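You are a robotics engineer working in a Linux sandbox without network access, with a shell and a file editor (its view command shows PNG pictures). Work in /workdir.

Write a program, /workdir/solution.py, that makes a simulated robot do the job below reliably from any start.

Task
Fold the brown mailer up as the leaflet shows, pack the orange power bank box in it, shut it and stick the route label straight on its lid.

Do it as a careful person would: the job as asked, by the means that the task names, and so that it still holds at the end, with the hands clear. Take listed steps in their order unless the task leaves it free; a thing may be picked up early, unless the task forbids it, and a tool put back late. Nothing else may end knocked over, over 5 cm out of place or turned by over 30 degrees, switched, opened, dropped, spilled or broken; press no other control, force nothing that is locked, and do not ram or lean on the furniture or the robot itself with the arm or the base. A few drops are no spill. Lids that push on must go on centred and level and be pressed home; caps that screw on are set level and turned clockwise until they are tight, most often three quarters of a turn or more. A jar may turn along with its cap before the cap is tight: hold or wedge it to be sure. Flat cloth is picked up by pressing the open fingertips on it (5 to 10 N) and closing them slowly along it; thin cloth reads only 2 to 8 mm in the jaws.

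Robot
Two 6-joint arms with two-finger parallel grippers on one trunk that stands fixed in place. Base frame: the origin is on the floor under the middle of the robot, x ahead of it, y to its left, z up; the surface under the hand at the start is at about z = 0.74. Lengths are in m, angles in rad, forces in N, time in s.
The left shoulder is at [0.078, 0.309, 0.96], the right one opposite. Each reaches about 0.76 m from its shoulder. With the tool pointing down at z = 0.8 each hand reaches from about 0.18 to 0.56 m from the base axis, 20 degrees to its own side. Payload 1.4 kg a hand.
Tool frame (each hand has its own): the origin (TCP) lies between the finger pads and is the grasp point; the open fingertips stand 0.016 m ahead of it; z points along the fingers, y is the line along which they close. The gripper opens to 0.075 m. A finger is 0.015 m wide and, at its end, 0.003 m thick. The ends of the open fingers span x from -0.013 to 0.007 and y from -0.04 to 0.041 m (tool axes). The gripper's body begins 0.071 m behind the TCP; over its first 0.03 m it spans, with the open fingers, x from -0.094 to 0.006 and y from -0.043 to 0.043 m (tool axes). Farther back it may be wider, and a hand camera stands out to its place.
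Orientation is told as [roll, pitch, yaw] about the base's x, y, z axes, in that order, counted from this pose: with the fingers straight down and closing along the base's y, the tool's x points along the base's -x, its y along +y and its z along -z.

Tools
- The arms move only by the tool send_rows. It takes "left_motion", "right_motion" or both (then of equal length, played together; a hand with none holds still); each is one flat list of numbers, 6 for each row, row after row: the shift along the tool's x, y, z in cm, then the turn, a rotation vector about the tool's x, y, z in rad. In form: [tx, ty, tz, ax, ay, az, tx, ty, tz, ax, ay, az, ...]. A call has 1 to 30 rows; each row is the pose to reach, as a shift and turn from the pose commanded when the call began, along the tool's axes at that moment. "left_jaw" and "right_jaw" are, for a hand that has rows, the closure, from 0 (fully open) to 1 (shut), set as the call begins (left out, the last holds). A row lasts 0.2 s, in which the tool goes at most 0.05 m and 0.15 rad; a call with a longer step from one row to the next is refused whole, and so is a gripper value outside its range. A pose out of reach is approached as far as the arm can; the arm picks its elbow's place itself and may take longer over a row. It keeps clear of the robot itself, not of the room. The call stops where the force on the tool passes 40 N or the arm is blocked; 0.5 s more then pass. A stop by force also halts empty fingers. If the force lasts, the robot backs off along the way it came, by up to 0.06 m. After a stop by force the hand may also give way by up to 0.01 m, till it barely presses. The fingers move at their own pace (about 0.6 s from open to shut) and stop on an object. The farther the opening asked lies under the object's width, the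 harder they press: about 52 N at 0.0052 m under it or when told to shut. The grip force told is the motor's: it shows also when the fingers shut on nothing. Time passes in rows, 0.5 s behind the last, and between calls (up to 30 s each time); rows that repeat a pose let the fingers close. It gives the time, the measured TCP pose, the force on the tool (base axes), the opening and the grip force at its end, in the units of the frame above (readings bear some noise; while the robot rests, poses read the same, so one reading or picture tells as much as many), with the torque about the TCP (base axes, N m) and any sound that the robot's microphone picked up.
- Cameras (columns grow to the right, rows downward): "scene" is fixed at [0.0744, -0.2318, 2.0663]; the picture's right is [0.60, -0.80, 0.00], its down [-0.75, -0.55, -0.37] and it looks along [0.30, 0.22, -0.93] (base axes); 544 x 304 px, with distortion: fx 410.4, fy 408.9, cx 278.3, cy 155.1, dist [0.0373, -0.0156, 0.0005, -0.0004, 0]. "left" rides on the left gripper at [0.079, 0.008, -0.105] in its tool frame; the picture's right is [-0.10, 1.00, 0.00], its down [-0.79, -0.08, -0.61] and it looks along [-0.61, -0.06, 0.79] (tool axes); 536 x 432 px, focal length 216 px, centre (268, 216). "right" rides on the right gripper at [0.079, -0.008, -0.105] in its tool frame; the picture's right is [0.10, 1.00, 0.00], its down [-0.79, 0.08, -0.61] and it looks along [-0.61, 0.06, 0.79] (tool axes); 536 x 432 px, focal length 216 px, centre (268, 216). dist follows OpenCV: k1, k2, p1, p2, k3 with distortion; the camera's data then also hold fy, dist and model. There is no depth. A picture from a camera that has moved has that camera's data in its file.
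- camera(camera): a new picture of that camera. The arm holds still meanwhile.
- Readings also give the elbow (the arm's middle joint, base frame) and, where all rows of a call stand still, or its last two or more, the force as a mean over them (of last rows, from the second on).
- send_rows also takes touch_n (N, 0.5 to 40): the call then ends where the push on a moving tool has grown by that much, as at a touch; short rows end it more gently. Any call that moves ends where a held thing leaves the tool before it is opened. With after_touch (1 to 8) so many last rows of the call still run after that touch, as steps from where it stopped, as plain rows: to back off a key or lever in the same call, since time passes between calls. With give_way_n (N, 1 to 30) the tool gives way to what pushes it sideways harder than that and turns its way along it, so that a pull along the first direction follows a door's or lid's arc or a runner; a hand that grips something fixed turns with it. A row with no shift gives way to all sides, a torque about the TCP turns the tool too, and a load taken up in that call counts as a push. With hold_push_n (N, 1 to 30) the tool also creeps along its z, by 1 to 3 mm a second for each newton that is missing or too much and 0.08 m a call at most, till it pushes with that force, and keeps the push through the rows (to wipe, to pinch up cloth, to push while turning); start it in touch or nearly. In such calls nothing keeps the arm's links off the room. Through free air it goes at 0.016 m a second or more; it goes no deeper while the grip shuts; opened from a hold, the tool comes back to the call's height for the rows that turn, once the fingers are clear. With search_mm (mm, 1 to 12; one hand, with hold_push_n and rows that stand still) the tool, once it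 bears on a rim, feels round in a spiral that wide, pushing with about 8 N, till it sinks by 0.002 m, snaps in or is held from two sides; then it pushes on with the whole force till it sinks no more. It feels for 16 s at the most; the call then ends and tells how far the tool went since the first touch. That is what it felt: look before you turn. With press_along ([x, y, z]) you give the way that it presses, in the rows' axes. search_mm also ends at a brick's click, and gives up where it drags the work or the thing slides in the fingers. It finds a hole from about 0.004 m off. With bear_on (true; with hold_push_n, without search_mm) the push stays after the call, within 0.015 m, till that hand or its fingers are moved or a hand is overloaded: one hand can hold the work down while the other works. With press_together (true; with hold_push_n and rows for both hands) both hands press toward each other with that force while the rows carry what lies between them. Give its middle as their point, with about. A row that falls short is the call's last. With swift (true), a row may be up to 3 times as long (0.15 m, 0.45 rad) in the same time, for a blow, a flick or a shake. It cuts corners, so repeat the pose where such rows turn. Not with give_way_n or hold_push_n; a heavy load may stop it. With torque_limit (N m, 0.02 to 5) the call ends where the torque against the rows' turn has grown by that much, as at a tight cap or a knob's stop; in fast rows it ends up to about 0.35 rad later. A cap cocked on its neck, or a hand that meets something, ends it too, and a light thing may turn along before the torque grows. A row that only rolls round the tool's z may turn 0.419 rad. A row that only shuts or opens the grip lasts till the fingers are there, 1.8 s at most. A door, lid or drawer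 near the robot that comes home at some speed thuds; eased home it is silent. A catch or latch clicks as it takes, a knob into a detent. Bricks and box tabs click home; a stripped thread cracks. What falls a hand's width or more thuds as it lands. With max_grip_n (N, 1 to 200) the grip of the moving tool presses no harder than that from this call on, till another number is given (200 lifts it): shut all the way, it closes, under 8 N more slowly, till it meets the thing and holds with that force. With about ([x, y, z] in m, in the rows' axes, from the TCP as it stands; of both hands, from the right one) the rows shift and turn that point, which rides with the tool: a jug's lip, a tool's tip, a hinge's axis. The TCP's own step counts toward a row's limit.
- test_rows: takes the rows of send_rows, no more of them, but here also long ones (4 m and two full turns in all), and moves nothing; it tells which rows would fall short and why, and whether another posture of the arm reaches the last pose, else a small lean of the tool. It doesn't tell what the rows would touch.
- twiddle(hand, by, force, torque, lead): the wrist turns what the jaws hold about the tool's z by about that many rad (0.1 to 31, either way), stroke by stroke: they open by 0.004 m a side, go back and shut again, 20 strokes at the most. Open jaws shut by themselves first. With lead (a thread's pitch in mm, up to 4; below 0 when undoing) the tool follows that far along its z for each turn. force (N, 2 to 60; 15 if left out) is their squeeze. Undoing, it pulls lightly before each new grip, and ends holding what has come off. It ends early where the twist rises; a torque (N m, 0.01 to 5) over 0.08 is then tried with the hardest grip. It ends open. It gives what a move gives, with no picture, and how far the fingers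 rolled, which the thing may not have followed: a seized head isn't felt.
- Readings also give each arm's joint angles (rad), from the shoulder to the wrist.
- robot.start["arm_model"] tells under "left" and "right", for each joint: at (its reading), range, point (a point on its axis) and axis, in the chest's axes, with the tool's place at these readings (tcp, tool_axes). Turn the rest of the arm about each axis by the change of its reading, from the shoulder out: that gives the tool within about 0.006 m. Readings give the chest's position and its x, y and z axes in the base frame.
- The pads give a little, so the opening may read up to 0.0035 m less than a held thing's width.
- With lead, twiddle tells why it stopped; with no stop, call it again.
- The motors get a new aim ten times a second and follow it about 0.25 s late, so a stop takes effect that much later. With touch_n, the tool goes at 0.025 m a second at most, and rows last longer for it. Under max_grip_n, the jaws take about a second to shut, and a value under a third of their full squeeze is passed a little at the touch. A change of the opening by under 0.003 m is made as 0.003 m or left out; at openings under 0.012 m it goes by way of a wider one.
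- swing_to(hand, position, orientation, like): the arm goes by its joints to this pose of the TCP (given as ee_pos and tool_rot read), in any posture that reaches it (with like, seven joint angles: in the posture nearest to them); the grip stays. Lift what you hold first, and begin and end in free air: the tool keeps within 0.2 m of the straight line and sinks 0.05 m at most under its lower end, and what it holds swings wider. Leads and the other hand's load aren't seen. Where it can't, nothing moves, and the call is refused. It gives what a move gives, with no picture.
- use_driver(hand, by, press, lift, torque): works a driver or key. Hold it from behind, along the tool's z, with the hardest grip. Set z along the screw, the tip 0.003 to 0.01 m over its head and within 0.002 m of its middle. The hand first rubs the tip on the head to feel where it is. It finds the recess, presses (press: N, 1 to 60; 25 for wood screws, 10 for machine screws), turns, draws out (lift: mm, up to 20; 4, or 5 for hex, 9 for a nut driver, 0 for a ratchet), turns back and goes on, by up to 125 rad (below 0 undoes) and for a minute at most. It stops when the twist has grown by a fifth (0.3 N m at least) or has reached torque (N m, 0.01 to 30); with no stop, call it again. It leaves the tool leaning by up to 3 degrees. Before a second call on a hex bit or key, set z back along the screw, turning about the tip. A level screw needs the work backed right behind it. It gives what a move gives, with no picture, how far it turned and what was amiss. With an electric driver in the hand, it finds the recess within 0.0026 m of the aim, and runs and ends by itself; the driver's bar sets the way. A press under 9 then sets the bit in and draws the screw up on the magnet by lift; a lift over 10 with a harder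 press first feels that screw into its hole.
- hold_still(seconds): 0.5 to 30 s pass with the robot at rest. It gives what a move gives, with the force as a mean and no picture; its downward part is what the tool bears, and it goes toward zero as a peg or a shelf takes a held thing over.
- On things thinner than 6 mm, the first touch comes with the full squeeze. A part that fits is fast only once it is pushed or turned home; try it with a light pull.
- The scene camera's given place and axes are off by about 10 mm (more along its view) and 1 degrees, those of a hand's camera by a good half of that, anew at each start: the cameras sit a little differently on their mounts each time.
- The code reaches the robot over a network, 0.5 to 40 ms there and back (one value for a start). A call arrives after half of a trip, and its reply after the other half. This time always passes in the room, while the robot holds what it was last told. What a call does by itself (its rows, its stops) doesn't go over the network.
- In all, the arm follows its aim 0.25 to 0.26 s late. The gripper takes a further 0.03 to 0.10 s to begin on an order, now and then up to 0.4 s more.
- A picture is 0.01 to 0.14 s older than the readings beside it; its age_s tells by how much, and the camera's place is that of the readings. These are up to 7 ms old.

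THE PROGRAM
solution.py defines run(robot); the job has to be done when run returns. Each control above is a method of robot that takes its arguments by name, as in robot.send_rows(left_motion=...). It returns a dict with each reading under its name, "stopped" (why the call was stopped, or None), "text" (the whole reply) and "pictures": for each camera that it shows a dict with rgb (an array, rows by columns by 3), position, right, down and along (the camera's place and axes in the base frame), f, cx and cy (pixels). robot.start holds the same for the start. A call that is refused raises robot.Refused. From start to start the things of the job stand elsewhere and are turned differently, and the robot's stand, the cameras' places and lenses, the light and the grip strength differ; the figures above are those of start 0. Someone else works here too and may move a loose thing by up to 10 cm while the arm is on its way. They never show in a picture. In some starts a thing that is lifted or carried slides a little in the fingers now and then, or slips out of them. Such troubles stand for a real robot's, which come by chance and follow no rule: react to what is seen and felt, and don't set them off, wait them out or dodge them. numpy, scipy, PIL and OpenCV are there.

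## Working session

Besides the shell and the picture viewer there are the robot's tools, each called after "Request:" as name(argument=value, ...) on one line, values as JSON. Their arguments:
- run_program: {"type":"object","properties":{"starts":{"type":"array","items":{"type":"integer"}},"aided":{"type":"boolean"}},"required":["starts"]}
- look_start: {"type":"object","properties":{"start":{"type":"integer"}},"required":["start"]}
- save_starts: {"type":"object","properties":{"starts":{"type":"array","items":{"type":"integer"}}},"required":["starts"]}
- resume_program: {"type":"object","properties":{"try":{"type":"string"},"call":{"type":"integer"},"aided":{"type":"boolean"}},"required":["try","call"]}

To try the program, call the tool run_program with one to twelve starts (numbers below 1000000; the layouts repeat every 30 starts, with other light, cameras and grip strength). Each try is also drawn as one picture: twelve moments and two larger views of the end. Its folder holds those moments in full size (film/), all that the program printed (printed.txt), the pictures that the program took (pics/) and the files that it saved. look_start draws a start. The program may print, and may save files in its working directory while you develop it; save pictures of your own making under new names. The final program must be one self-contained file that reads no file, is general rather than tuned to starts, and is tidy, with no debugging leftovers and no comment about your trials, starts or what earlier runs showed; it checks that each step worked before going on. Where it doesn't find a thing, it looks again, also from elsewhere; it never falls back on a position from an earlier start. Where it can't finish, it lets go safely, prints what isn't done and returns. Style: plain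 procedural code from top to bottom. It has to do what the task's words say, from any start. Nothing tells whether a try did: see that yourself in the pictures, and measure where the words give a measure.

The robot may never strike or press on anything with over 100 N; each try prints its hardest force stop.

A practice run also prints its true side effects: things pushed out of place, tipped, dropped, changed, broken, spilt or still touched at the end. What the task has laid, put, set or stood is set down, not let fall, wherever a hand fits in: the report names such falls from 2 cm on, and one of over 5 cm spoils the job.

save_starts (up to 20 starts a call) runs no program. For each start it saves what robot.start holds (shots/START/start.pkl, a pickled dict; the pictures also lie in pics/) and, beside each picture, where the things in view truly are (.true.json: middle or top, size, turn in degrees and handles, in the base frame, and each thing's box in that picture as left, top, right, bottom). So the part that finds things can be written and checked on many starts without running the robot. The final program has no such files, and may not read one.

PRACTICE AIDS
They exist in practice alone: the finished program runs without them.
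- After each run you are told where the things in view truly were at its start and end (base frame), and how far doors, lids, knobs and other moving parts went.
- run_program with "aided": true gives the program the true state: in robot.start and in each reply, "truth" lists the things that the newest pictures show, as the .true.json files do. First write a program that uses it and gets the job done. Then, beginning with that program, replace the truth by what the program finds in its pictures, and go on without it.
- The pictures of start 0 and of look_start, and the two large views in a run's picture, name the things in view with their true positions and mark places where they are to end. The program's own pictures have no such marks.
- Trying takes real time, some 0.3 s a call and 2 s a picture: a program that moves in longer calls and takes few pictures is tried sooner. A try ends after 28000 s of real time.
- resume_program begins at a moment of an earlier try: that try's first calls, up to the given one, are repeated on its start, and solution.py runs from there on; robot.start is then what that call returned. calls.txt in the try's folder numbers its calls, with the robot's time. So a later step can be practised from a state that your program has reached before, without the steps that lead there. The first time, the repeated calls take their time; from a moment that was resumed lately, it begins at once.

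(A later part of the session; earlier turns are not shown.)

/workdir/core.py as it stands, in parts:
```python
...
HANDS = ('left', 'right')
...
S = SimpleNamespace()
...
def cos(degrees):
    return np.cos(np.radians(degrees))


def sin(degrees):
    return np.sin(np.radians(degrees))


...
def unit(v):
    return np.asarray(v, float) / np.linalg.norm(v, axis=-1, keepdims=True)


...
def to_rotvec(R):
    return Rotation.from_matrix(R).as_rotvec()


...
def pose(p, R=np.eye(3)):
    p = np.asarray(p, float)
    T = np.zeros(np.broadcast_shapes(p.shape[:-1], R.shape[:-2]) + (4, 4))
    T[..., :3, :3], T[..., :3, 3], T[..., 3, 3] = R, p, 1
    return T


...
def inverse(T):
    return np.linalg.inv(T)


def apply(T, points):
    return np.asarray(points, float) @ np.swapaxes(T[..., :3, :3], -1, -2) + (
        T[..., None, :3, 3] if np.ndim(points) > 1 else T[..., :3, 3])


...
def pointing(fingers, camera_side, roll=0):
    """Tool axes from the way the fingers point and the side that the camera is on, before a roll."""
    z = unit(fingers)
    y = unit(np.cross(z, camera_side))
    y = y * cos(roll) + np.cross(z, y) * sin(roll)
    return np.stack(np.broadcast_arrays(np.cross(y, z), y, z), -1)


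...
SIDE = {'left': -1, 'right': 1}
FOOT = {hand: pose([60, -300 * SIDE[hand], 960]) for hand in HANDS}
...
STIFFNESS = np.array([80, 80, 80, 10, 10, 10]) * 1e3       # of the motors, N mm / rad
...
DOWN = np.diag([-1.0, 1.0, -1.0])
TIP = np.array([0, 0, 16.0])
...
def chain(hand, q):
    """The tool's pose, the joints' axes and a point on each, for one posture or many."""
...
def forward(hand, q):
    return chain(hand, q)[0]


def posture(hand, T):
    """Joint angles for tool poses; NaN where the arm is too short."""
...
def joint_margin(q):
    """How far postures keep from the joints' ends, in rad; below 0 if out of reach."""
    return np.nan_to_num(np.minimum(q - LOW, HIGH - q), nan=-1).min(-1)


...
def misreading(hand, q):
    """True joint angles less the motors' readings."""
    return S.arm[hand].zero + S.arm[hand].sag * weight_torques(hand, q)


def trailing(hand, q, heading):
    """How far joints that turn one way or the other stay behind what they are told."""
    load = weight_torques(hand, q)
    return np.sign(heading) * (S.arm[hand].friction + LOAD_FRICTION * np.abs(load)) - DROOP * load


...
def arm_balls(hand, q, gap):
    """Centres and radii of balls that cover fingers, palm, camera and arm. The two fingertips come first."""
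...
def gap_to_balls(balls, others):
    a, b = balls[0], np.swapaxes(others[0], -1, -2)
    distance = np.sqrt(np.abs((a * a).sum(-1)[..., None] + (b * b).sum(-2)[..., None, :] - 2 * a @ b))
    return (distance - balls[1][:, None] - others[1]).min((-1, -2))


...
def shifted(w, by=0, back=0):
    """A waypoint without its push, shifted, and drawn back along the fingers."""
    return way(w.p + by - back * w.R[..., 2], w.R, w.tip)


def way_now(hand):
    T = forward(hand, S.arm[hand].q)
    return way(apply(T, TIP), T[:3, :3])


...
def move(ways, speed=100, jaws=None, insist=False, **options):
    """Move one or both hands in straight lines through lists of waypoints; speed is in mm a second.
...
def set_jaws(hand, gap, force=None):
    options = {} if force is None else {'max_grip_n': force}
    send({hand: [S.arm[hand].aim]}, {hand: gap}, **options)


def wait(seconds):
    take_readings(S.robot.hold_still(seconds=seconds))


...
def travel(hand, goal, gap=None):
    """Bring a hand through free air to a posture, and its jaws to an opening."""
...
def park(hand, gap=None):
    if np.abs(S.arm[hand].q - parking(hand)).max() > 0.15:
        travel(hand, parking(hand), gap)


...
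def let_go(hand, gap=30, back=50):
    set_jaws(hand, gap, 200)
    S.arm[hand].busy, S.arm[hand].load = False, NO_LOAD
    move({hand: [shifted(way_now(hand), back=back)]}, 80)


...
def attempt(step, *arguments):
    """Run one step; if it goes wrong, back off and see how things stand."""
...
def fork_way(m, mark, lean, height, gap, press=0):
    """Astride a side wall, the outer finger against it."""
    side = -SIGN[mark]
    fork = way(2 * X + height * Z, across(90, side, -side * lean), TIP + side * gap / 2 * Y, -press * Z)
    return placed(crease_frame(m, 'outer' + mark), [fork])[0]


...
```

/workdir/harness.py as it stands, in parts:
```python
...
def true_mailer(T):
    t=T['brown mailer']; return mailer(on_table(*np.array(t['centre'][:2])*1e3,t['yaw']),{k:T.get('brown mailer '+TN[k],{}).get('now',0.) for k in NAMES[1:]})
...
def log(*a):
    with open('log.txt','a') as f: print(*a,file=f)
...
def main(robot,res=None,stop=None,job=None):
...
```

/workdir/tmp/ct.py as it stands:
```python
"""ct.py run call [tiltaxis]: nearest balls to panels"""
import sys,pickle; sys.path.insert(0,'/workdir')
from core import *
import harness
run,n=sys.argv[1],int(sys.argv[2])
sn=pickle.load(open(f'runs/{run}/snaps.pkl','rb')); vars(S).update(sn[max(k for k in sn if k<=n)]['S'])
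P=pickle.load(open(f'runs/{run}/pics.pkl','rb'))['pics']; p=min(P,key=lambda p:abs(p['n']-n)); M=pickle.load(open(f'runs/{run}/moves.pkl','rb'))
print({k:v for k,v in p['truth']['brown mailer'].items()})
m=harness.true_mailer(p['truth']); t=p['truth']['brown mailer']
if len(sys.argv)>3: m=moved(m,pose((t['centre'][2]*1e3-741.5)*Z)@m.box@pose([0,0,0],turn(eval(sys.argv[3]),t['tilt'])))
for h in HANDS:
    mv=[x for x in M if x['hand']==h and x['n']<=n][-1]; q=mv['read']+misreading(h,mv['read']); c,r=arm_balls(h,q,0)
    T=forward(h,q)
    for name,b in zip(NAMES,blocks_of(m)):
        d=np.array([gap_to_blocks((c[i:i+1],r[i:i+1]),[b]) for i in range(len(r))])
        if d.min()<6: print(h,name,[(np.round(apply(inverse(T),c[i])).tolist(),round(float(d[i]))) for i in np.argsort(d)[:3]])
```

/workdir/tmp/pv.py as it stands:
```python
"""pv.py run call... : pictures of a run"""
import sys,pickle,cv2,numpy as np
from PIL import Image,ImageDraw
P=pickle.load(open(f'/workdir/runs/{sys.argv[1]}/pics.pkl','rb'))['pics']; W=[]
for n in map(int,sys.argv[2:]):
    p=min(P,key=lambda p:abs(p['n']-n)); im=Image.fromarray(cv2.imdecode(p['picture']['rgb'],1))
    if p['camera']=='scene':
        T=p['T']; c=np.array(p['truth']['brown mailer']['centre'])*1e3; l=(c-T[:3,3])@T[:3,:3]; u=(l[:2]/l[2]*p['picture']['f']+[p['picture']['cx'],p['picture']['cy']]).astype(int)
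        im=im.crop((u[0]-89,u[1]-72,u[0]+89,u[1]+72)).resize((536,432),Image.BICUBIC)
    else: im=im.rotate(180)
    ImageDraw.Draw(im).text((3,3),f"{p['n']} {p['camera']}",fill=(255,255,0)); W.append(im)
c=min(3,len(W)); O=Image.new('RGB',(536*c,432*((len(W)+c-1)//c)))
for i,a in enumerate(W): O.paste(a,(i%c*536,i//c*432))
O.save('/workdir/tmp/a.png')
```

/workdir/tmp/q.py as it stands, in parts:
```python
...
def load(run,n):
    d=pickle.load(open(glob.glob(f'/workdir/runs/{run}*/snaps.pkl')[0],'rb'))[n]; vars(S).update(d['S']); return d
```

```bash
cd /workdir && sed -n 45,330p src/d_vision.py
```

```text
    """Values at pixels, in between them too; 0 outside the picture."""
    where = [pixels[..., 1], pixels[..., 0]]
    if image.ndim == 2:
        return map_coordinates(image, where, order=1)
    return np.stack([map_coordinates(image[..., k], where, order=1) for k in range(image.shape[2])], -1)


def blurred(image, pixels):
    return cv2.GaussianBlur(image.astype(np.float32), (0, 0), pixels)


def is_card(rgb):
    r, g, b = np.moveaxis(rgb + 1, -1, 0)
    return (r > 1.08 * g) & (r < 1.68 * g) & (g > 1.33 * b) & (r > 40)


def is_table(rgb):
    r, g, b = np.moveaxis(rgb + 1, -1, 0)
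    return (g > 1.35 * r) & (b > 1.2 * r) & (b < 1.45 * g) & (g > 22)


def orangeness(rgb):
    return np.clip((rgb[..., 0] - 1.25 * rgb[..., 1] - 12) / 22, 0, 1)


def whiteness(rgb):
    return np.clip((rgb.min(-1) - 90) / 70, 0, 1)


def search_outline(view, frame, outline, inside, outside, stages):
    """Shift and turn a frame, level, till its outline best parts `inside` from `outside`; and how well, up to 1.

    outline(frame) gives points and their outward directions in the picture.
    Each stage is how far to shift and in what steps, then the same for the turn.
    """
    for reach, step, turns, turn_step in stages:
        blur = max(0.5, 0.4 * step / pixel_size(view, frame))
        within, without = blurred(inside, blur), blurred(outside, blur)
        shifts = np.arange(-reach, reach + step / 2, step)
        grid = np.stack(np.meshgrid(shifts, shifts, [0]), -1).reshape(-1, 1, 3)
        begin, best = frame, -1
        for yaw in np.arange(-turns, turns + turn_step / 2, turn_step):
            turned = nudged(begin, np.r_[0, 0, 0, Z * np.radians(yaw)])
            points, outward = outline(turned)
            pixels, margin = project(view, points + grid)[0], outward * (0.6 + 1.5 * blur)
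            scores = (sample(within, pixels - margin) * sample(without, pixels + margin)).sum(1) / max(len(points), 1)
            if scores.max() > best:
                best, frame = scores.max(), nudged(turned, np.r_[grid[scores.argmax(), 0], 0, 0, 0])
    return frame, best


def block_outline(view, T, half, count=60):
    corners = apply(T, np.array(list(itertools.product((-1, 1), repeat=3))) * half)
    ring = corners[cv2.convexHull(project(view, corners)[0].astype(np.float32), returnPoints=False).ravel()]
    sides = np.roll(ring, -1, 0) - ring
    ends = np.cumsum(np.linalg.norm(sides, axis=1))
    places = np.interp((np.arange(count) + 0.5) / count * ends[-1], np.r_[0, ends], np.arange(len(ring) + 1))
    side = places.astype(int)
    points = ring[side] + sides[side] * (places - side)[:, None]
    along = project(view, points + unit(sides[side]))[0] - project(view, points)[0]
    return points, unit(along + 1e-9)[:, ::-1] * [1, -1]


# ---------------------------------------------------------------- seeing the mailer

def list_edges():
    """Points along the panels' edges on the flat blank, their outward normals and their panels."""
    points, normals, owners = [], [], []
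    for index, outline in enumerate(OUTLINE.values()):
        for a, b in zip(outline, np.roll(outline, -1, 0)):
            length = np.linalg.norm(b - a)
            if length > 7.5:
                for t in np.linspace(3 / length, 1 - 3 / length, int(length / 4)):
                    points.append(a + (b - a) * t)
                    normals.append(np.cross(b - a, Z) / length)
                    owners.append(index)
    return np.array(points), np.array(normals), np.array(owners)


def draw_blank():
    """A map of the flat blank, a pixel a millimetre, that tells the panel at each place."""
    plan = np.full((560, 560), -1, np.int16)
    for index, outline in enumerate(OUTLINE.values()):
        cv2.fillPoly(plan, [np.round((outline[:, :2] + 279.5) * 16).astype(np.int32)], index, shift=4)
    return plan


def list_carriers():
    """carriers[i, j] tells whether the crease of panel j moves panel i."""
    carriers = np.eye(len(NAMES), dtype=bool)
    for i, name in enumerate(NAMES[1:], 1):
        carriers[i] |= carriers[NAMES.index(PANELS[name][0])]
    return carriers


EDGE_POINTS, EDGE_NORMALS, EDGE_OWNERS = list_edges()
PLAN = draw_blank()
CARRIERS = list_carriers()


def first_hits(poses, eye, points):
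    """Along rays from the eye through points: the first panel met (or -1), and how far away it is."""
    rays = unit(points - eye)
    local = inverse(poses)
    origins = local[:, :3, :3] @ eye + local[:, :3, 3]
    directions = rays @ np.swapaxes(local[:, :3, :3], 1, 2)
    reach = (CARD / 2 - origins[:, 2:]) / (directions[..., 2] + 1e-9)
    places = np.clip(origins[:, None, :2] + directions[..., :2] * reach[..., None] + 280, 0, 559).astype(int)
    reach[(PLAN[places[..., 1], places[..., 0]] != np.arange(len(poses))[:, None]) | (reach < 0)] = np.inf
    return np.where(np.isfinite(reach.min(0)), reach.argmin(0), -1), reach.min(0)


def visible_edges(view, m, chosen=slice(None)):
    """The edge points that a view shows: place, panel, pixel, outward direction, and if no panel is behind them."""
    poses, eye, owners = np.array(list(m.poses.values())), view.T[:3, 3], EDGE_OWNERS[chosen]
    R = poses[owners, :3, :3]
    points = np.einsum('nij,nj->ni', R, EDGE_POINTS[chosen]) + poses[owners, :3, 3]
    normals, faces = np.einsum('nij,nj->ni', R, EDGE_NORMALS[chosen]), R[:, :, 2]
    facing, tangents = ((eye - points) * faces).sum(1), np.cross(normals, faces)
    points = points - faces * (np.sign(facing * ((eye - points) * normals).sum(1)) * CARD / 2)[:, None]
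    across = unit(np.cross(tangents, points - eye))
    across *= np.sign((across * normals).sum(1))[:, None]
    pixels, depth = project(view, points)
    distance = np.linalg.norm(points - eye, axis=1)
    _, nearest = first_hits(poses, eye, points)
    behind, beyond = first_hits(poses, eye, points + across * np.maximum(4, 3 * depth / view.focal[0])[:, None])
    outward = unit(project(view, points + tangents)[0] - pixels + 1e-9)[:, ::-1] * [1, -1]
    outward *= np.sign((outward * (project(view, points + across)[0] - pixels)).sum(1))[:, None]
    size = np.array(view.rgb.shape[1::-1])
    keep = (depth > 30) & (nearest > distance - 8) & (pixels > 2).all(1) & (pixels < size - 3).all(1)
    keep &= (behind < 0) | (beyond > distance + 10)
    return SimpleNamespace(points=points[keep], owners=owners[keep], pixels=pixels[keep], outward=outward[keep],
                           clear=behind[keep] < 0)


def measure_edges(view, edges, reach):
    """How far outward of each edge point, in pixels, the card ends; and how much that can be trusted.

    An edge against the table counts fully. One against anything else counts a little, and only from close by.
    """
    offsets = np.arange(-reach - 3, reach + 3.01, 0.5)
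    colours = sample(view.rgb, edges.pixels[:, None] + edges.outward[:, None] * offsets[:, None])
    card, n = is_card(colours[:, :-12]), np.arange(len(colours))
    warmth, shade = colours[..., 0] - 0.8 * colours[..., 1], np.log(colours + 12)
    outer = (warmth[:, 4:-8] - warmth[:, 8:-4]) / 8
    inner = np.abs(shade[:, 4:-8] - shade[:, 8:-4]).mean(-1) / 0.1
    misses, trust = np.zeros(len(n)), np.zeros(len(n))
    for step, fitting, worth in ((inner, card & (reach < 5) & (view.camera != 'scene'), 0.1),
                                 (outer, card & is_table(colours[:, 12:]) & edges.clear[:, None], 1)):
        k = (step * fitting / (1 + (offsets[6:-6] / reach) ** 2))[:, 1:-1].argmax(1) + 1
        a, b, c = step[n, k - 1], step[n, k], step[n, k + 1]
        found = fitting[n, k] & (b > 1)
        misses[found] = (offsets[k + 6] + 0.25 * np.clip((a - c) / np.minimum(a - 2 * b + c, -1e-6), -2, 2))[found]
        trust[found] = worth
    return misses, trust


def edge_rates(view, edges, m):
    """How the edges move outward in the picture with the camera's twist, and with the mailer's twist and creases."""
    here = edges.points
    gradient = np.stack([((project(view, here + 0.1 * axis)[0] - edges.pixels) * edges.outward).sum(1) / 0.1
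                         for axis in (X, Y, Z)], -1)
    camera = -np.c_[gradient, np.cross(here - view.T[:3, 3], gradient)]
    whole = np.c_[gradient, np.cross(here - m.box[:3, 3], gradient)]
    creases = [np.cross(here - apply(T, CREASE[name]), gradient) @ T[:3, :3] @ np.cross(OUTWARD[name], Z)
               for name, T in m.poses.items()]
    return camera, np.c_[whole, (np.radians(creases).T * CARRIERS[edges.owners])[:, 1:]]


def spreads(mm, degrees):
    return np.maximum(np.r_[np.broadcast_to(mm, 3), np.radians(np.broadcast_to(degrees, 3))], 1e-5)


def varied(m, x):
    """The mailer with its pose and its creases changed by the numbers in x."""
    return mailer(nudged(m.box, x[:6]), {name: m.folds[name] + change for name, change in zip(NAMES[1:], x[6:])})


def fit_mailer(views, m, spread, camera_spreads, reaches, begin=0):
    """Fit the mailer's pose, its creases and the cameras' poses to the edges in some views.

    The spreads say how far each may be from what is given. The views' poses are changed in place.
    """
    shared, spread = len(spread), np.hstack([spread, *camera_spreads])
    x = np.hstack([np.zeros(shared) + begin] + [difference(view.T, view.guess) for view in views])
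    for reach in reaches:
        now, rates, misses, trusts = varied(m, x), [], [], []
        for i, view in enumerate(views):
            edges = visible_edges(view, now)
            miss, trust = measure_edges(view, edges, reach / 2 + 1 if view.camera == 'scene' else reach)
            rate = np.zeros((len(miss), len(x)))
            rate[:, shared + 6 * i:shared + 6 * i + 6], rate[:, :shared] = edge_rates(view, edges, now)
            rates.append(rate)
            misses.append(miss)
            trusts.append(trust)
        J, miss, trust, step = np.vstack(rates), np.concatenate(misses), np.concatenate(trusts), np.zeros(len(x))
        for scale in (reach / 2, reach / 3, reach / 5, reach / 6):
            weight = 0.5 * trust / (1 + ((miss - J @ step) / scale) ** 2) / max(1, reach / 4) ** 2
            information = (J.T * weight) @ J + np.diag(spread ** -2.0)
            step = np.linalg.solve(information, J.T @ (weight * miss) - x / spread ** 2)
        x += step
        for i, view in enumerate(views):
            view.T = nudged(view.guess, x[shared + 6 * i:shared + 6 * i + 6])
    good = np.abs(miss - J @ step)[trust == 1] < 0.8
    return SimpleNamespace(mailer=varied(m, x), changes=x[:shared], count=good.sum(), share=good.sum() / max(len(good), 1),
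                           covariance=np.linalg.inv(information))


def search_mailer(view, m, stages):
    """Where on the table a view shows the mailer, folded as it is given."""
    def outline(box):
        edges = visible_edges(view, moved(m, box), slice(None, None, 3))
        return edges.points[edges.clear], edges.outward[edges.clear]

    card = is_card(view.rgb)
    return search_outline(view, m.box, outline, card, is_table(view.rgb) + 0.3 * ~card, stages)


def silhouette(view, m, scale=1):
    """Where in a view, shrunk by a scale, the mailer would be."""
    pixels, depth = project(view, corners_of(m))
    pixels, first = np.round(((pixels + 0.5) / scale - 0.5) * 16).astype(np.int32), 0
    mask = np.zeros(np.array(view.rgb.shape[:2]) // scale, np.uint8)
    for outline in OUTLINE.values():
        own, first = slice(first, first + len(outline)), first + len(outline)
        if depth[own].min() > 5:
            cv2.fillPoly(mask, [pixels[own]], 1, shift=4)
    return mask


def shrunk(mask, pixels):
    return cv2.erode(mask.astype(np.uint8), np.ones((2 * pixels + 1,) * 2))


def cover(view, m):
    """How much more card than table, in square mm, a view shows where the mailer would be."""
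    return cv2.sumElems(view.evidence * silhouette(view, m, 2))[0]


def misfit(view, m):
    """The share of the mailer's place in a view that shows table."""
    inside = shrunk(silhouette(view, m), 1 + int(3 / pixel_size(view, m.box))) > 0
    table, card = is_table(view.rgb[inside]).sum(), is_card(view.rgb[inside]).sum()
    return table / (table + card + 100)


def edge_support(view, m, index):
    """The same for the edges that one crease moves, by how many of them the view shows."""
    edges = visible_edges(view, m, CARRIERS[EDGE_OWNERS, index])
    profile = sample(view.shade, edges.pixels[:, None] + edges.outward[:, None] * np.arange(-3, 4)[:, None])
    steps = np.abs(profile[:, 2:] - profile[:, :-2]).max(1)
    return 25 * ((np.minimum(steps / 0.2, 1) - 0.45) * is_card(sample(view.rgb, edges.pixels - 4 * edges.outward))).sum()


def mailer_spread(shift, turn_by, folds, slack=0.3):
    """How far the mailer, lying on the table, and its creases may be from what is expected."""
    return np.r_[spreads([shift, shift, 0.3], [0.2, 0.2, turn_by]), [folds.get(name, slack) for name in NAMES[1:]]]


def track_mailer(views, m, spread):
    """Find the mailer near where it is expected: first roughly, a number at a time, then by its edges."""
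    for view in views:
        evidence = shrunk(is_card(view.rgb), 1).astype(np.float32) - shrunk(is_table(view.rgb), 1)
        view.evidence = cv2.resize(evidence, np.array(evidence.shape[::-1]) // 2, interpolation=cv2.INTER_AREA)
        view.evidence *= (2 * min(pixel_size(view, m.box), 2.5)) ** 2
        view.shade = np.log(blurred(view.rgb[..., 0], 0.7) + 12)

    def scan(x, i, reach, count, close_views=()):
        def merit(x):
            now = varied(m, x)
            return (sum(cover(view, now) for view in views) - 60 * ((x / spread) ** 2).sum()
                    + sum(edge_support(view, now, i - 5) for view in close_views))
        return max((x + t * np.diag(spread)[i] for t in np.linspace(-reach, reach, count)), key=merit)

    x, loose = np.zeros(len(spread)), np.flatnonzero(spread > np.r_[spreads(2, 1), [4] * len(FLAT)])
    cameras = [spreads(1, 0.04) if view.camera == 'scene' else spreads(1.3, 0.3) for view in views]
    for reach, count in ((2.5, 11), (1.5, 9), (1, 9), (0.4, 5)):
        for i in loose:
            x = scan(x, i, reach, count)
    x = fit_mailer(views, m, spread, cameras, (12, 9, 6, 5), x).changes
    for i in loose[loose > 5]:
        x = scan(x, i, 3, 25, [view for view in views if view.camera != 'scene'])
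    return fit_mailer(views, m, spread, cameras, (4, 4, 3), x)
```

```bash
cd /workdir && python tmp/pv.py 086_start1 473 474 565 566 567 585; python tmp/ct.py 086_start1 475
```

```text
{'name': 'brown mailer', 'centre': [0.408, 0.204, 0.741], 'size': [0.176, 0.103, 0.003], 'yaw': -90.0, 'tilt': 0, 'foot_top_z': [0.74, 0.743]}
left tuck [([-2.0, 3.0, -4.0], -9), ([-14.0, 3.0, -6.0], -8), ([-26.0, 5.0, -24.0], -7)]
right wing+ [([-26.0, 5.0, -24.0], 5), ([-26.0, -5.0, -24.0], 9), ([-14.0, -3.0, -6.0], 11)]
```

View /workdir/tmp/a.png

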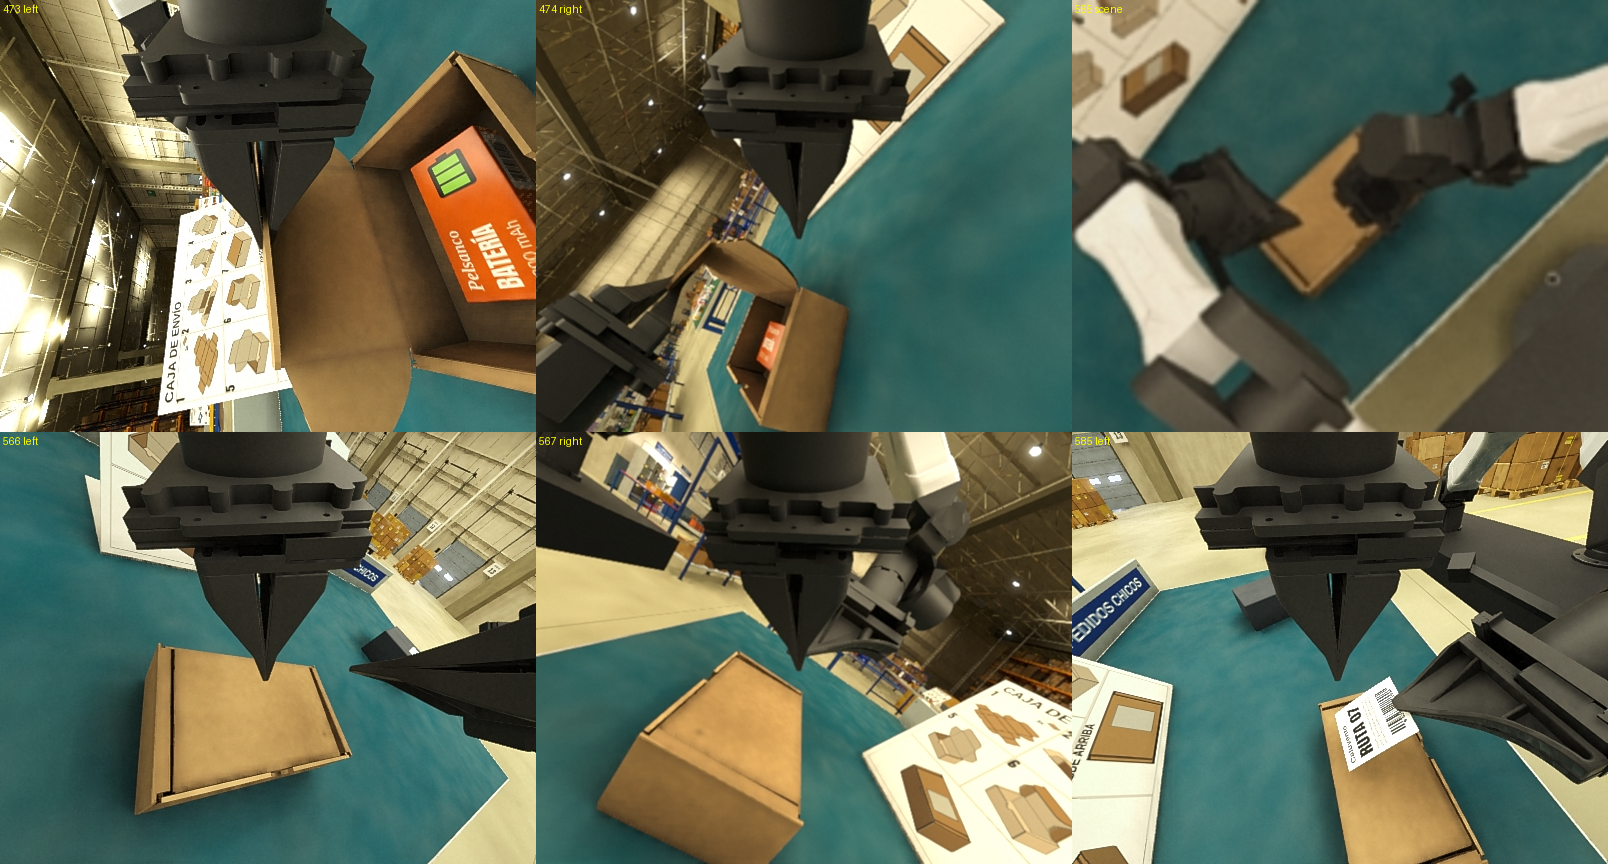

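```bash
cd /workdir && cat > tmp/wr.py <<'E'
"""wr.py run hand call...: wrench on the hand from joint lags, in the true box frame"""
import sys,pickle; sys.path.insert(0,'/workdir')
from core import *
import harness
np.set_printoptions(precision=1,suppress=True,linewidth=200)
run,h=sys.argv[1],{'l':'left','r':'right'}[sys.argv[2]]
sn=pickle.load(open(f'runs/{run}/snaps.pkl','rb')); P=pickle.load(open(f'runs/{run}/pics.pkl','rb'))['pics']; M=pickle.load(open(f'runs/{run}/moves.pkl','rb'))
for n in map(int,sys.argv[3:]):
    vars(S).update(sn[max(k for k in sn if k<=n)]['S']); p=min(P,key=lambda p:abs(p['n']-n)); m=harness.true_mailer(p['truth'])
    mv=[x for x in M if x['hand']==h and x['n']<=n][-1]; q=mv['read']+misreading(h,mv['read']); T,axes,pts=chain(h,q)
    lag=mv['aim']+mv['lead']-mv['read']; tau=-(lag-np.clip(lag,*trailing(h,mv['read'],[[-1],[1]])))*STIFFNESS
    c,r=arm_balls(h,q,0); c=np.vstack([apply(T,TIP),c]); out=[]
    w=1/np.array([800,1500,1200,200,200,150])
    for x in c:
        J=np.cross(axes,x-pts); F=np.linalg.lstsq(J*w[:,None],tau*w,rcond=None)[0]; out.append((np.linalg.norm((J@F-tau)*w),x,F))
    R=m.box[:3,:3]; print(n,'fingers',T[:3,2]@R,'camera side',T[:3,0]@R)
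    for e,x,F in [out[0]]+sorted(out,key=lambda o:o[0])[:2]: print('   miss %.2f'%e,'tool',apply(inverse(T),x).round(),'box',apply(inverse(m.box),x).round(),'F',F@R)
E
python tmp/wr.py 086_start1 r 475 476 477 478 503
```

```text
475 fingers [-0.9 -0.1 -0.4] camera side [ 0.1 -1.  -0. ]
   miss 0.99 tool [ 0. -0. 16.] box [110.  22.  98.] F [ 3.7 -0.  -2. ]
   miss 0.99 tool [ 0. -0. 16.] box [110.  22.  98.] F [ 3.7 -0.  -2. ]
   miss 0.99 tool [ 0. -2. 11.] box [115.  23.  98.] F [ 3.7 -0.  -2. ]
476 fingers [-0.9 -0.  -0.4] camera side [-0.  -1.   0.1]
   miss 1.84 tool [-0. -0. 16.] box [99. 22. 97.] F [ 6.8 -0.9 -1.1]
   miss 1.84 tool [-0. -0. 16.] box [99. 22. 97.] F [ 6.8 -0.9 -1.1]
   miss 1.84 tool [-0.  2. 11.] box [103.  22. 101.] F [ 6.8 -1.  -1.2]
477 fingers [-1.  -0.  -0.3] camera side [-0.1 -0.9  0.3]
   miss 2.86 tool [-0.  0. 16.] box [82. 25. 99.] F [ 8.3 -0.9 -3.1]
   miss 2.86 tool [-0.  0. 16.] box [82. 25. 99.] F [ 8.3 -0.9 -3.1]
   miss 2.86 tool [ 0. -2. 11.] box [88. 25. 99.] F [ 8.3 -0.9 -3.2]
478 fingers [-1.   0.  -0.2] camera side [-0.1 -0.9  0.5]
   miss 1.73 tool [-0. -0. 16.] box [ 63.  32. 106.] F [ 5.1 -0.2 -2.8]
   miss 1.72 tool [-0. -2. 11.] box [ 69.  31. 105.] F [ 5.  -0.2 -2.8]
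   miss 1.73 tool [-0. -0. 16.] box [ 63.  32. 106.] F [ 5.1 -0.2 -2.8]
503 fingers [-0.9 -0.  -0.4] camera side [ 0.1 -1.  -0.2]
   miss 0.80 tool [ 0. -0. 16.] box [104.  44. 115.] F [ 2.5  1.1 -0.2]
   miss 0.63 tool [-46.   0. -80.] box [188.  92. 158.] F [ 2.   1.8 -1.1]
   miss 0.64 tool [ -44.    0. -112.] box [219.  91. 169.] F [ 1.6  2.7 -1.7]
```

```bash
cd /workdir && cat > tmp/hh.py <<'E'
"""hh.py run call...: gap between the arms by ball model, true and as the robot believes"""
import sys,pickle; sys.path.insert(0,'/workdir')
from core import *
np.set_printoptions(precision=0,suppress=True,linewidth=200)
run=sys.argv[1]
sn=pickle.load(open(f'runs/{run}/snaps.pkl','rb')); M=pickle.load(open(f'runs/{run}/moves.pkl','rb'))
for n in map(int,sys.argv[2:]):
    vars(S).update(sn[max(k for k in sn if k<=n)]['S']); mv={h:[x for x in M if x['hand']==h and x['n']<=n][-1] for h in HANDS}
    for what in ('true','told'):
        B={};T={}
        for h in HANDS:
            q=mv[h]['read']+(misreading(h,mv[h]['read']) if what=='true' else 0); keep=S.arm[h].foot
            if what=='told': S.arm[h].foot=FOOT[h]
            B[h]=arm_balls(h,q,10); T[h]=forward(h,q); S.arm[h].foot=keep
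        d=np.linalg.norm(B['left'][0][:,None]-B['right'][0],axis=-1)-B['left'][1][:,None]-B['right'][1]; i,j=np.unravel_index(d.argmin(),d.shape)
        print(n,what,'%.0f'%d.min(),apply(inverse(T['left']),B['left'][0][i]),apply(inverse(T['right']),B['right'][0][j]))
E
python tmp/hh.py 082_start1 348 350 351;python tmp/hh.py 086_start1 592 598 601 557 559; grep -h "other arm" runs/08[26]*/log.txt | cut -c1-260 | head
```

```text
348 true -7 [ -98.   44. -166.] [ -80.  -60. -166.]
348 told 1 [-85. -15. -57.] [-80.   0. -80.]
350 true -5 [ -98.   44. -166.] [ -80.  -60. -166.]
350 told 4 [-85. -15. -57.] [-80. -25. -80.]
351 true 0 [ -98.   44. -166.] [ -79.  -60. -166.]
351 told 7 [-85. -15. -57.] [-80. -25. -80.]
592 true 36 [-0. -7. 11.] [ 0. -7. 11.]
592 told 41 [ 0. -7. 11.] [ 0. -7. 11.]
598 true 33 [ 0. -7. 11.] [ 0. -7. 11.]
598 told 37 [ 0. -7. 11.] [ 0. -7. 11.]
601 true 33 [ 0. -7. 11.] [-0. -7. 11.]
601 told 37 [ 0. -7. 11.] [ 0. -7. 11.]
557 true 45 [-0. -7. 11.] [ 0. -7. 11.]
557 told 50 [ 0. -7. 11.] [ 0. -7. 11.]
559 true 49 [-0. -7. 11.] [-0. -7. 11.]
559 told 53 [-0. -7. 11.] [-0. -7. 11.]
  348 carry_by_front:1623>seize>approach>reach>travel l(-65,-38,108)e(10,38,28)g44/0 L1:13  left hand out of reach, approached as far as the arm can: row 16 (row 16: the arm would meet the other arm; short by 0.0
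  350 back_off:1412>move l(-68,-30,102)e(4,2,-60)g64/0 L3:21  left hand out of reach, approached as far as the arm can: row 1 (row 1: the arm would meet the other arm; short by 0.01 
  351 back_off:1410>move r(55,-60,29)e(-8,-17,-9)g23/0  right hand out of reach, approached as far as the arm can: row 1 (row 1: the arm would meet the other arm; short by 0.00
  592 label_lid:2489>stick_label>reach>travel l(8,22,130)e(-5,4,8)g0/36 L5:24  left hand out of reach, approached as far as the arm can: row 15 (row 15: the arm would meet the other arm; short by 0.0
  598 label_lid:2489>stick_label>travel r(23,-14,110)e(-102,463,-10)g24/0 L2:137 label(428,168,824,-89,33) right hand out of reach, approached as far as the arm can: row 1 (row 1: the arm would meet the other arm; short by 0.01
  601 label_lid:2489>back_off>move r(26,-17,108)e(40,3,-38)g44/0 L1:14  right hand out of reach, approached as far as the arm can: row 1 (row 1: the arm would meet the other arm; short by 0.02
  605 label_lid:2489>stick_label>travel r(24,-15,111)e(-103,461,-9)g24/0 L2:137 label(427,167,825,-89,35) right hand out of reach, approached as far as the arm can: row 1 (row 1: the arm would meet the other arm; short by 0.02
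  608 label_lid:2489>back_off>move r(26,-17,112)e(40,3,-36)g44/0 L3:15  right hand out of reach, approached as far as the arm can: row 1 (row 1: the arm would meet the other arm; short by 0.02
```

```bash
cd /workdir && cat > exp.py <<'E'
import pickle,core,harness
from core import *
def jaw_test():
    attempt(roll_side,'-')
    hand='left'
    move({hand:[fork_way(S.mailer,'-',35,70,26),fork_way(S.mailer,'-',35,22,14)]},60,{hand:20},max_grip_n=200)
    move({hand:[fork_way(S.mailer,'-',35,22,10)]},60)
    for limit in (200,22,10):
        for wide in (14,):
            out=[]
            for gap in (7.6,8.0,8.3,8.6,8.9,9.2,9.5)*2:
                set_jaws(hand,wide,limit); set_jaws(hand,gap,limit); a=S.arm[hand].squeeze; wait(0.7); out.append('%.1f:%.1f/%.0f/%.0f'%(gap,S.arm[hand].gap,a,S.arm[hand].squeeze))
            harness.log('JAW',limit,wide,*out)
    for limit in (3,5,7):
        out=[]
        for _ in range(4):
            set_jaws(hand,14,200); set_jaws(hand,0,limit); a=S.arm[hand].squeeze; wait(1); out.append('%.1f/%.0f/%.0f'%(S.arm[hand].gap,a,S.arm[hand].squeeze))
        harness.log('JAW shut',limit,*out)
    let_go(hand,26,65); move({'right':[shifted(way_now('right'))]}); let_go('right',30,55)
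def oracle():
    for h in HANDS: park(h)
    for h in HANDS: travel(h,posture(h,pose([330,-260*SIDE[h],1000],DOWN)))
    rb=S.robot.rb; R=np.random.default_rng(0); data=[]
    for gap in (0,75):
        for h in HANDS: set_jaws(h,gap,200)
        keep={h:S.arm[h].foot for h in HANDS}
        for h in HANDS: S.arm[h].foot=FOOT[h]
        n=0
        while n<(1400 if gap==0 else 500):
            T={}
            for h in HANDS:
                while True:
                    rise=R.uniform(0,90); b=R.uniform(0,360); f=-(cos(rise)*(cos(b)*X+sin(b)*Y)+sin(rise)*Z)
                    T[h]=pose([R.uniform(330,480),-SIDE[h]*R.uniform(0,140),R.uniform(850,1000)],pointing(f,X+.01*Y,R.uniform(0,360)))
                    q=posture(h,T[h])
                    if joint_margin(q)>.15 and q[2]>.6: break
            B={h:arm_balls(h,posture(h,T[h]),gap) for h in HANDS}
            if not 60<gap_to_balls(B['left'],B['right'])<110: continue
            d=np.linalg.norm(B['left'][0][:,None]-B['right'][0],axis=-1)-B['left'][1][:,None]-B['right'][1]+R.normal(0,8,(len(B['left'][1]),)*2); i,j=np.unravel_index(d.argmin(),d.shape)
            mover=HANDS[n%2]; v=unit(B['right'][0][j]-B['left'][0][i])*(d.min()+45)*-SIDE[mover]
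            goal=dict(T); goal[mover]=pose(v)@T[mover]
            if joint_margin(posture(mover,goal[mover]))<.05: continue
            away={h:pose(-SIDE[h]*70*Y)@T[h] for h in HANDS}
            call={}
            for h in HANDS:
                b=inverse(S.arm[h].command)@np.array([away[h],T[h],goal[h]]); call[h+'_motion']=np.c_[b[:,:3,3]/10,to_rotvec(b[:,:3,:3])].ravel().tolist()
            try: text=rb.test_rows(**call)['text']
            except rb.Refused as e: text='REFUSED '+str(e)
            data.append((gap,mover,T,goal,text)); n+=1
        for h in HANDS: S.arm[h].foot=keep[h]
        pickle.dump(data,open('oracle.pkl','wb'))
E
cat > solution.py <<'E'
import sys; sys.path.insert(0,'/workdir')
import harness, core, exp
def run(robot):
    harness.main(robot,res=('076_start1',314),job=lambda: (exp.jaw_test(),exp.oracle()))
E
```

```text
(no output)
```

Request:
resume_program(try="076_start1", call=314, aided=true)

```text
start 1: the program ran to its end; ended at 864 s after 2136 calls; force stops 0; side effects: none; picture: runs/087_start1/film.png
truly, at the start (base frame, m): brown mailer middle [0.452, 0.021, 0.741], turned 172.0 degrees; orange power bank box middle [0.334, 0.255, 0.755], turned 118.0 degrees; brown mailer inside top [0.452, 0.017, 0.743], turned 172.0 degrees; route label middle [0.536, -0.284, 0.815], turned -67.0 degrees; brown mailer tuck flap middle [0.421, -0.213, 0.741], turned to -0.0 degrees (shut 90.0, open 0.0); brown mailer right lid wing middle [0.333, -0.125, 0.741], turned to 0.0 degrees (shut 90.0, open 0.0); label feeder middle [0.579, -0.266, 0.777], turned -67.0 degrees; brown mailer lid middle [0.431, -0.138, 0.741], turned to -0.0 degrees (shut 90.0, open 0.0)
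truly, at the end (base frame, m): brown mailer middle [0.407, 0.025, 0.741], turned -82.0 degrees; orange power bank box middle [0.466, 0.553, 0.755], turned 118.0 degrees; brown mailer inside top [0.411, 0.025, 0.743], turned -82.0 degrees; route label middle [0.536, -0.284, 0.815], turned -67.0 degrees; brown mailer left lid wing middle [0.461, 0.132, 0.848], turned to 0.7 degrees (shut 90.0, open 0.0); brown mailer left wall top middle [0.395, 0.109, 0.8], turned to 93.9 degrees (shut 90.0, open 0.0); brown mailer left outer wall middle [0.394, 0.113, 0.771], turned to 89.5 degrees (shut 90.0, open 0.0); brown mailer left inner wall middle [0.395, 0.105, 0.771], turned to 85.4 degrees (shut 90.0, open 0.0); brown mailer tuck flap middle [0.5, 0.038, 0.919], turned to -1.3 degrees (shut 90.0, open 0.0); brown mailer right front ear middle [0.37, -0.089, 0.77], turned to -1.0 degrees (shut 90.0, open 0.0); brown mailer right lid wing middle [0.489, -0.063, 0.848], turned to 0.3 degrees (shut 90.0, open 0.0); brown mailer right inner wall middle [0.433, -0.156, 0.743], turned to -0.0 degrees (shut 90.0, open 0.0); brown mailer lid middle [0.475, 0.035, 0.848], turned to -17.6 degrees (shut 90.0, open 0.0); brown mailer right wall top middle [0.428, -0.124, 0.742], turned to 0.0 degrees (shut 90.0, open 0.0); brown mailer right outer wall middle [0.424, -0.092, 0.742], turned to 0.7 degrees (shut 90.0, open 0.0); brown mailer front wall middle [0.356, 0.018, 0.771], turned to 89.5 degrees (shut 90.0, open 0.0)
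truly, parts that move: brown mailer tuck flap turns from 90 (shut) to 0 (open) degrees: -0 at the start, -1.3 to -0 on the way, -1.3 at the end; brown mailer right lid wing turns from 90 (shut) to 0 (open) degrees: 0 at the start, 0 to 0.3 on the way, 0.3 at the end; brown mailer lid turns from 90 (shut) to 0 (open) degrees: -0 at the start, -17.7 to -0 on the way, -17.6 at the end; brown mailer right front ear turns from 90 (shut) to 0 (open) degrees: -1.1 at the start, -1.1 to -1 on the way, -1 at the end; brown mailer front wall turns from 90 (shut) to 0 (open) degrees: 90.8 at the start, 61.4 to 90.8 on the way, 89.5 at the end; brown mailer left lid wing turns from 90 (shut) to 0 (open) degrees: 0.8 at the start, 0.7 to 0.8 on the way, 0.7 at the end; brown mailer left back ear turns from 90 (shut) to 0 (open) degrees: 87.5 at the start, 87.5 to 90.9 on the way, 89.4 at the end; brown mailer right outer wall turns from 90 (shut) to 0 (open) degrees: 0.3 at the start, 0.2 to 1 on the way, 0.7 at the end
Done.
```

```bash
cd /workdir; grep JAW runs/087_start1/log.txt; grep 'seat_tab' runs/087_start1/log.txt | grep -v 'wait $' | cut -c1-150; python - <<'E'
import pickle
d=pickle.load(open('/workdir/runs/087_start1/oracle.pkl','rb')); print(len(d))
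for x in d[:6]: print(x[1],x[4][:500])
E
```

```text
JAW 200 14 7.6:7.9/1/1 8.0:7.9/0/0 8.3:9.0/0/0 8.6:7.6/0/0 8.9:9.0/0/0 9.2:9.4/0/0 9.5:8.6/0/0 7.6:8.6/0/0 8.0:8.6/0/0 8.3:9.0/0/0 8.6:7.6/0/0 8.9:8.6/0/0 9.2:9.4/0/0 9.5:10.1/0/0
JAW 22 14 7.6:7.9/0/0 8.0:9.4/0/0 8.3:10.1/0/0 8.6:9.7/0/0 8.9:9.0/0/0 9.2:9.7/0/0 9.5:8.6/0/0 7.6:9.4/0/0 8.0:9.7/0/0 8.3:9.0/0/0 8.6:9.4/0/0 8.9:10.1/0/0 9.2:9.7/0/0 9.5:9.0/0/0
JAW 10 14 7.6:7.2/0/0 8.0:7.9/0/0 8.3:9.7/0/0 8.6:10.1/0/0 8.9:10.1/0/0 9.2:8.6/0/0 9.5:10.4/0/0 7.6:7.9/0/0 8.0:7.2/0/0 8.3:7.6/0/0 8.6:10.1/0/0 8.9:10.1/0/0 9.2:10.1/0/0 9.5:10.4/0/0
JAW shut 3 0.0/22/22 0.0/13/13 0.0/14/14 0.0/13/13
JAW shut 5 0.0/14/13 0.0/14/14 0.0/13/13 0.0/12/12
JAW shut 7 0.0/7/7 0.0/13/12 0.0/13/13 0.0/14/14
  333 roll_side:1995>seat_tab>move l(-86,-3,19)e(-2,-0,-3)g9/45 to-=70 in-=110
  335 roll_side:1995>seat_tab>move l(-83,-3,20)e(-1,-2,5)g9/44  stopped in row 1 (left hand): the held thing left the tool; the commanded pose is now 
  336 roll_side:1995>seat_tab>move r(49,-53,36)e(-1,-9,-2)g3/27 
  337 roll_side:1995>seat_tab>move l(-83,-3,18)e(-2,-2,3)g9/44 
  338 roll_side:1995>seat_tab>set_jaws l(-85,-8,8)e(-6,0,-7)g15/1 
  339 roll_side:1995>seat_tab>move l(-81,-1,21)e(0,-2,-0)g14/0 
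  340 roll_side:1995>seat_tab>move l(-85,-0,21)e(1,1,-0)g9/52 
  342 roll_side:1995>seat_tab>move l(-84,-0,23)e(1,-1,9)g8/52  stopped in row 1 (left hand): the held thing left the tool; the commanded pose is now t
  343 roll_side:1995>seat_tab>move r(48,-53,35)e(-1,-8,-2)g3/27 
  344 roll_side:1995>seat_tab>move l(-83,-1,21)e(1,-1,7)g8/52 
  345 roll_side:1995>seat_tab>set_jaws l(-82,-2,13)e(-2,-3,-1)g14/0 in-=103
  346 roll_side:1995>seat_tab>move l(-82,-2,19)e(-1,-2,-2)g14/0 
  347 roll_side:1995>seat_tab>move l(-85,-1,20)e(-0,0,-1)g13/0 in-=108
  349 roll_side:1995>seat_tab>move l(-81,4,25)e(4,-3,10)g13/0  stopped in row 1 (left hand): the held thing left the tool; the commanded pose is now t
  350 roll_side:1995>seat_tab>move r(48,-52,35)e(-1,-8,-2)g3/27 in-=110
  351 roll_side:1995>seat_tab>move l(-81,-7,6)e(-8,-3,-8)g10/10 box(-2,-1,0)
  352 roll_side:1995>seat_tab>wait to-=73 in-=106
  353 roll_side:1995>seat_tab>move l(-81,-9,5)e(-10,-4,-8)g10/9 L3:14 
  355 roll_side:1995>seat_tab>move l(-84,-9,6)e(-10,-1,-9)g10/8 
  356 roll_side:1995>seat_tab>set_jaws l(-86,-7,7)e(-8,2,-7)g14/0 
  357 roll_side:1995>seat_tab>move l(-81,1,20)e(-0,-1,-1)g14/0 
  358 roll_side:1995>seat_tab>move l(-85,2,20)e(0,2,-2)g9/52 to-=76 in-=104 stopped in row 2 (left hand): the held thing left the tool; the commanded 
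  359 roll_side:1995>seat_tab>move r(47,-53,35)e(-1,-7,-2)g3/26 
  360 roll_side:1995>seat_tab>move l(-85,1,20)e(0,1,-1)g9/52 
  362 roll_side:1995>seat_tab>move l(-84,1,20)e(0,1,5)g9/52 
  363 roll_side:1995>seat_tab>set_jaws l(-87,-4,7)e(-6,3,-8)g14/1 in-=102
  364 roll_side:1995>seat_tab>move l(-82,-1,21)e(-2,-1,-0)g14/1 
1900
left left hand would fall short: row 3 (row 3: the arm would meet the other arm; short by 0.029 m and 0.0 rad; another posture of the arm reaches the last pose)
right right hand would fall short: row 3 (row 3: the arm would meet the other arm; short by 0.032 m and 0.0 rad; another posture of the arm reaches the last pose)
left every row is in reach
right right hand would fall short: row 3 (row 3: the arm would meet the other arm; short by 0.031 m and 0.0 rad; another posture of the arm reaches the last pose)
left left hand would fall short: row 3 (row 3: the arm would meet the other arm; short by 0.041 m and 0.0 rad; another posture of the arm reaches the last pose)
right right hand would fall short: row 3 (row 3: the arm would meet the other arm; short by 0.048 m and 0.0 rad; another posture of the arm reaches the last pose)
```

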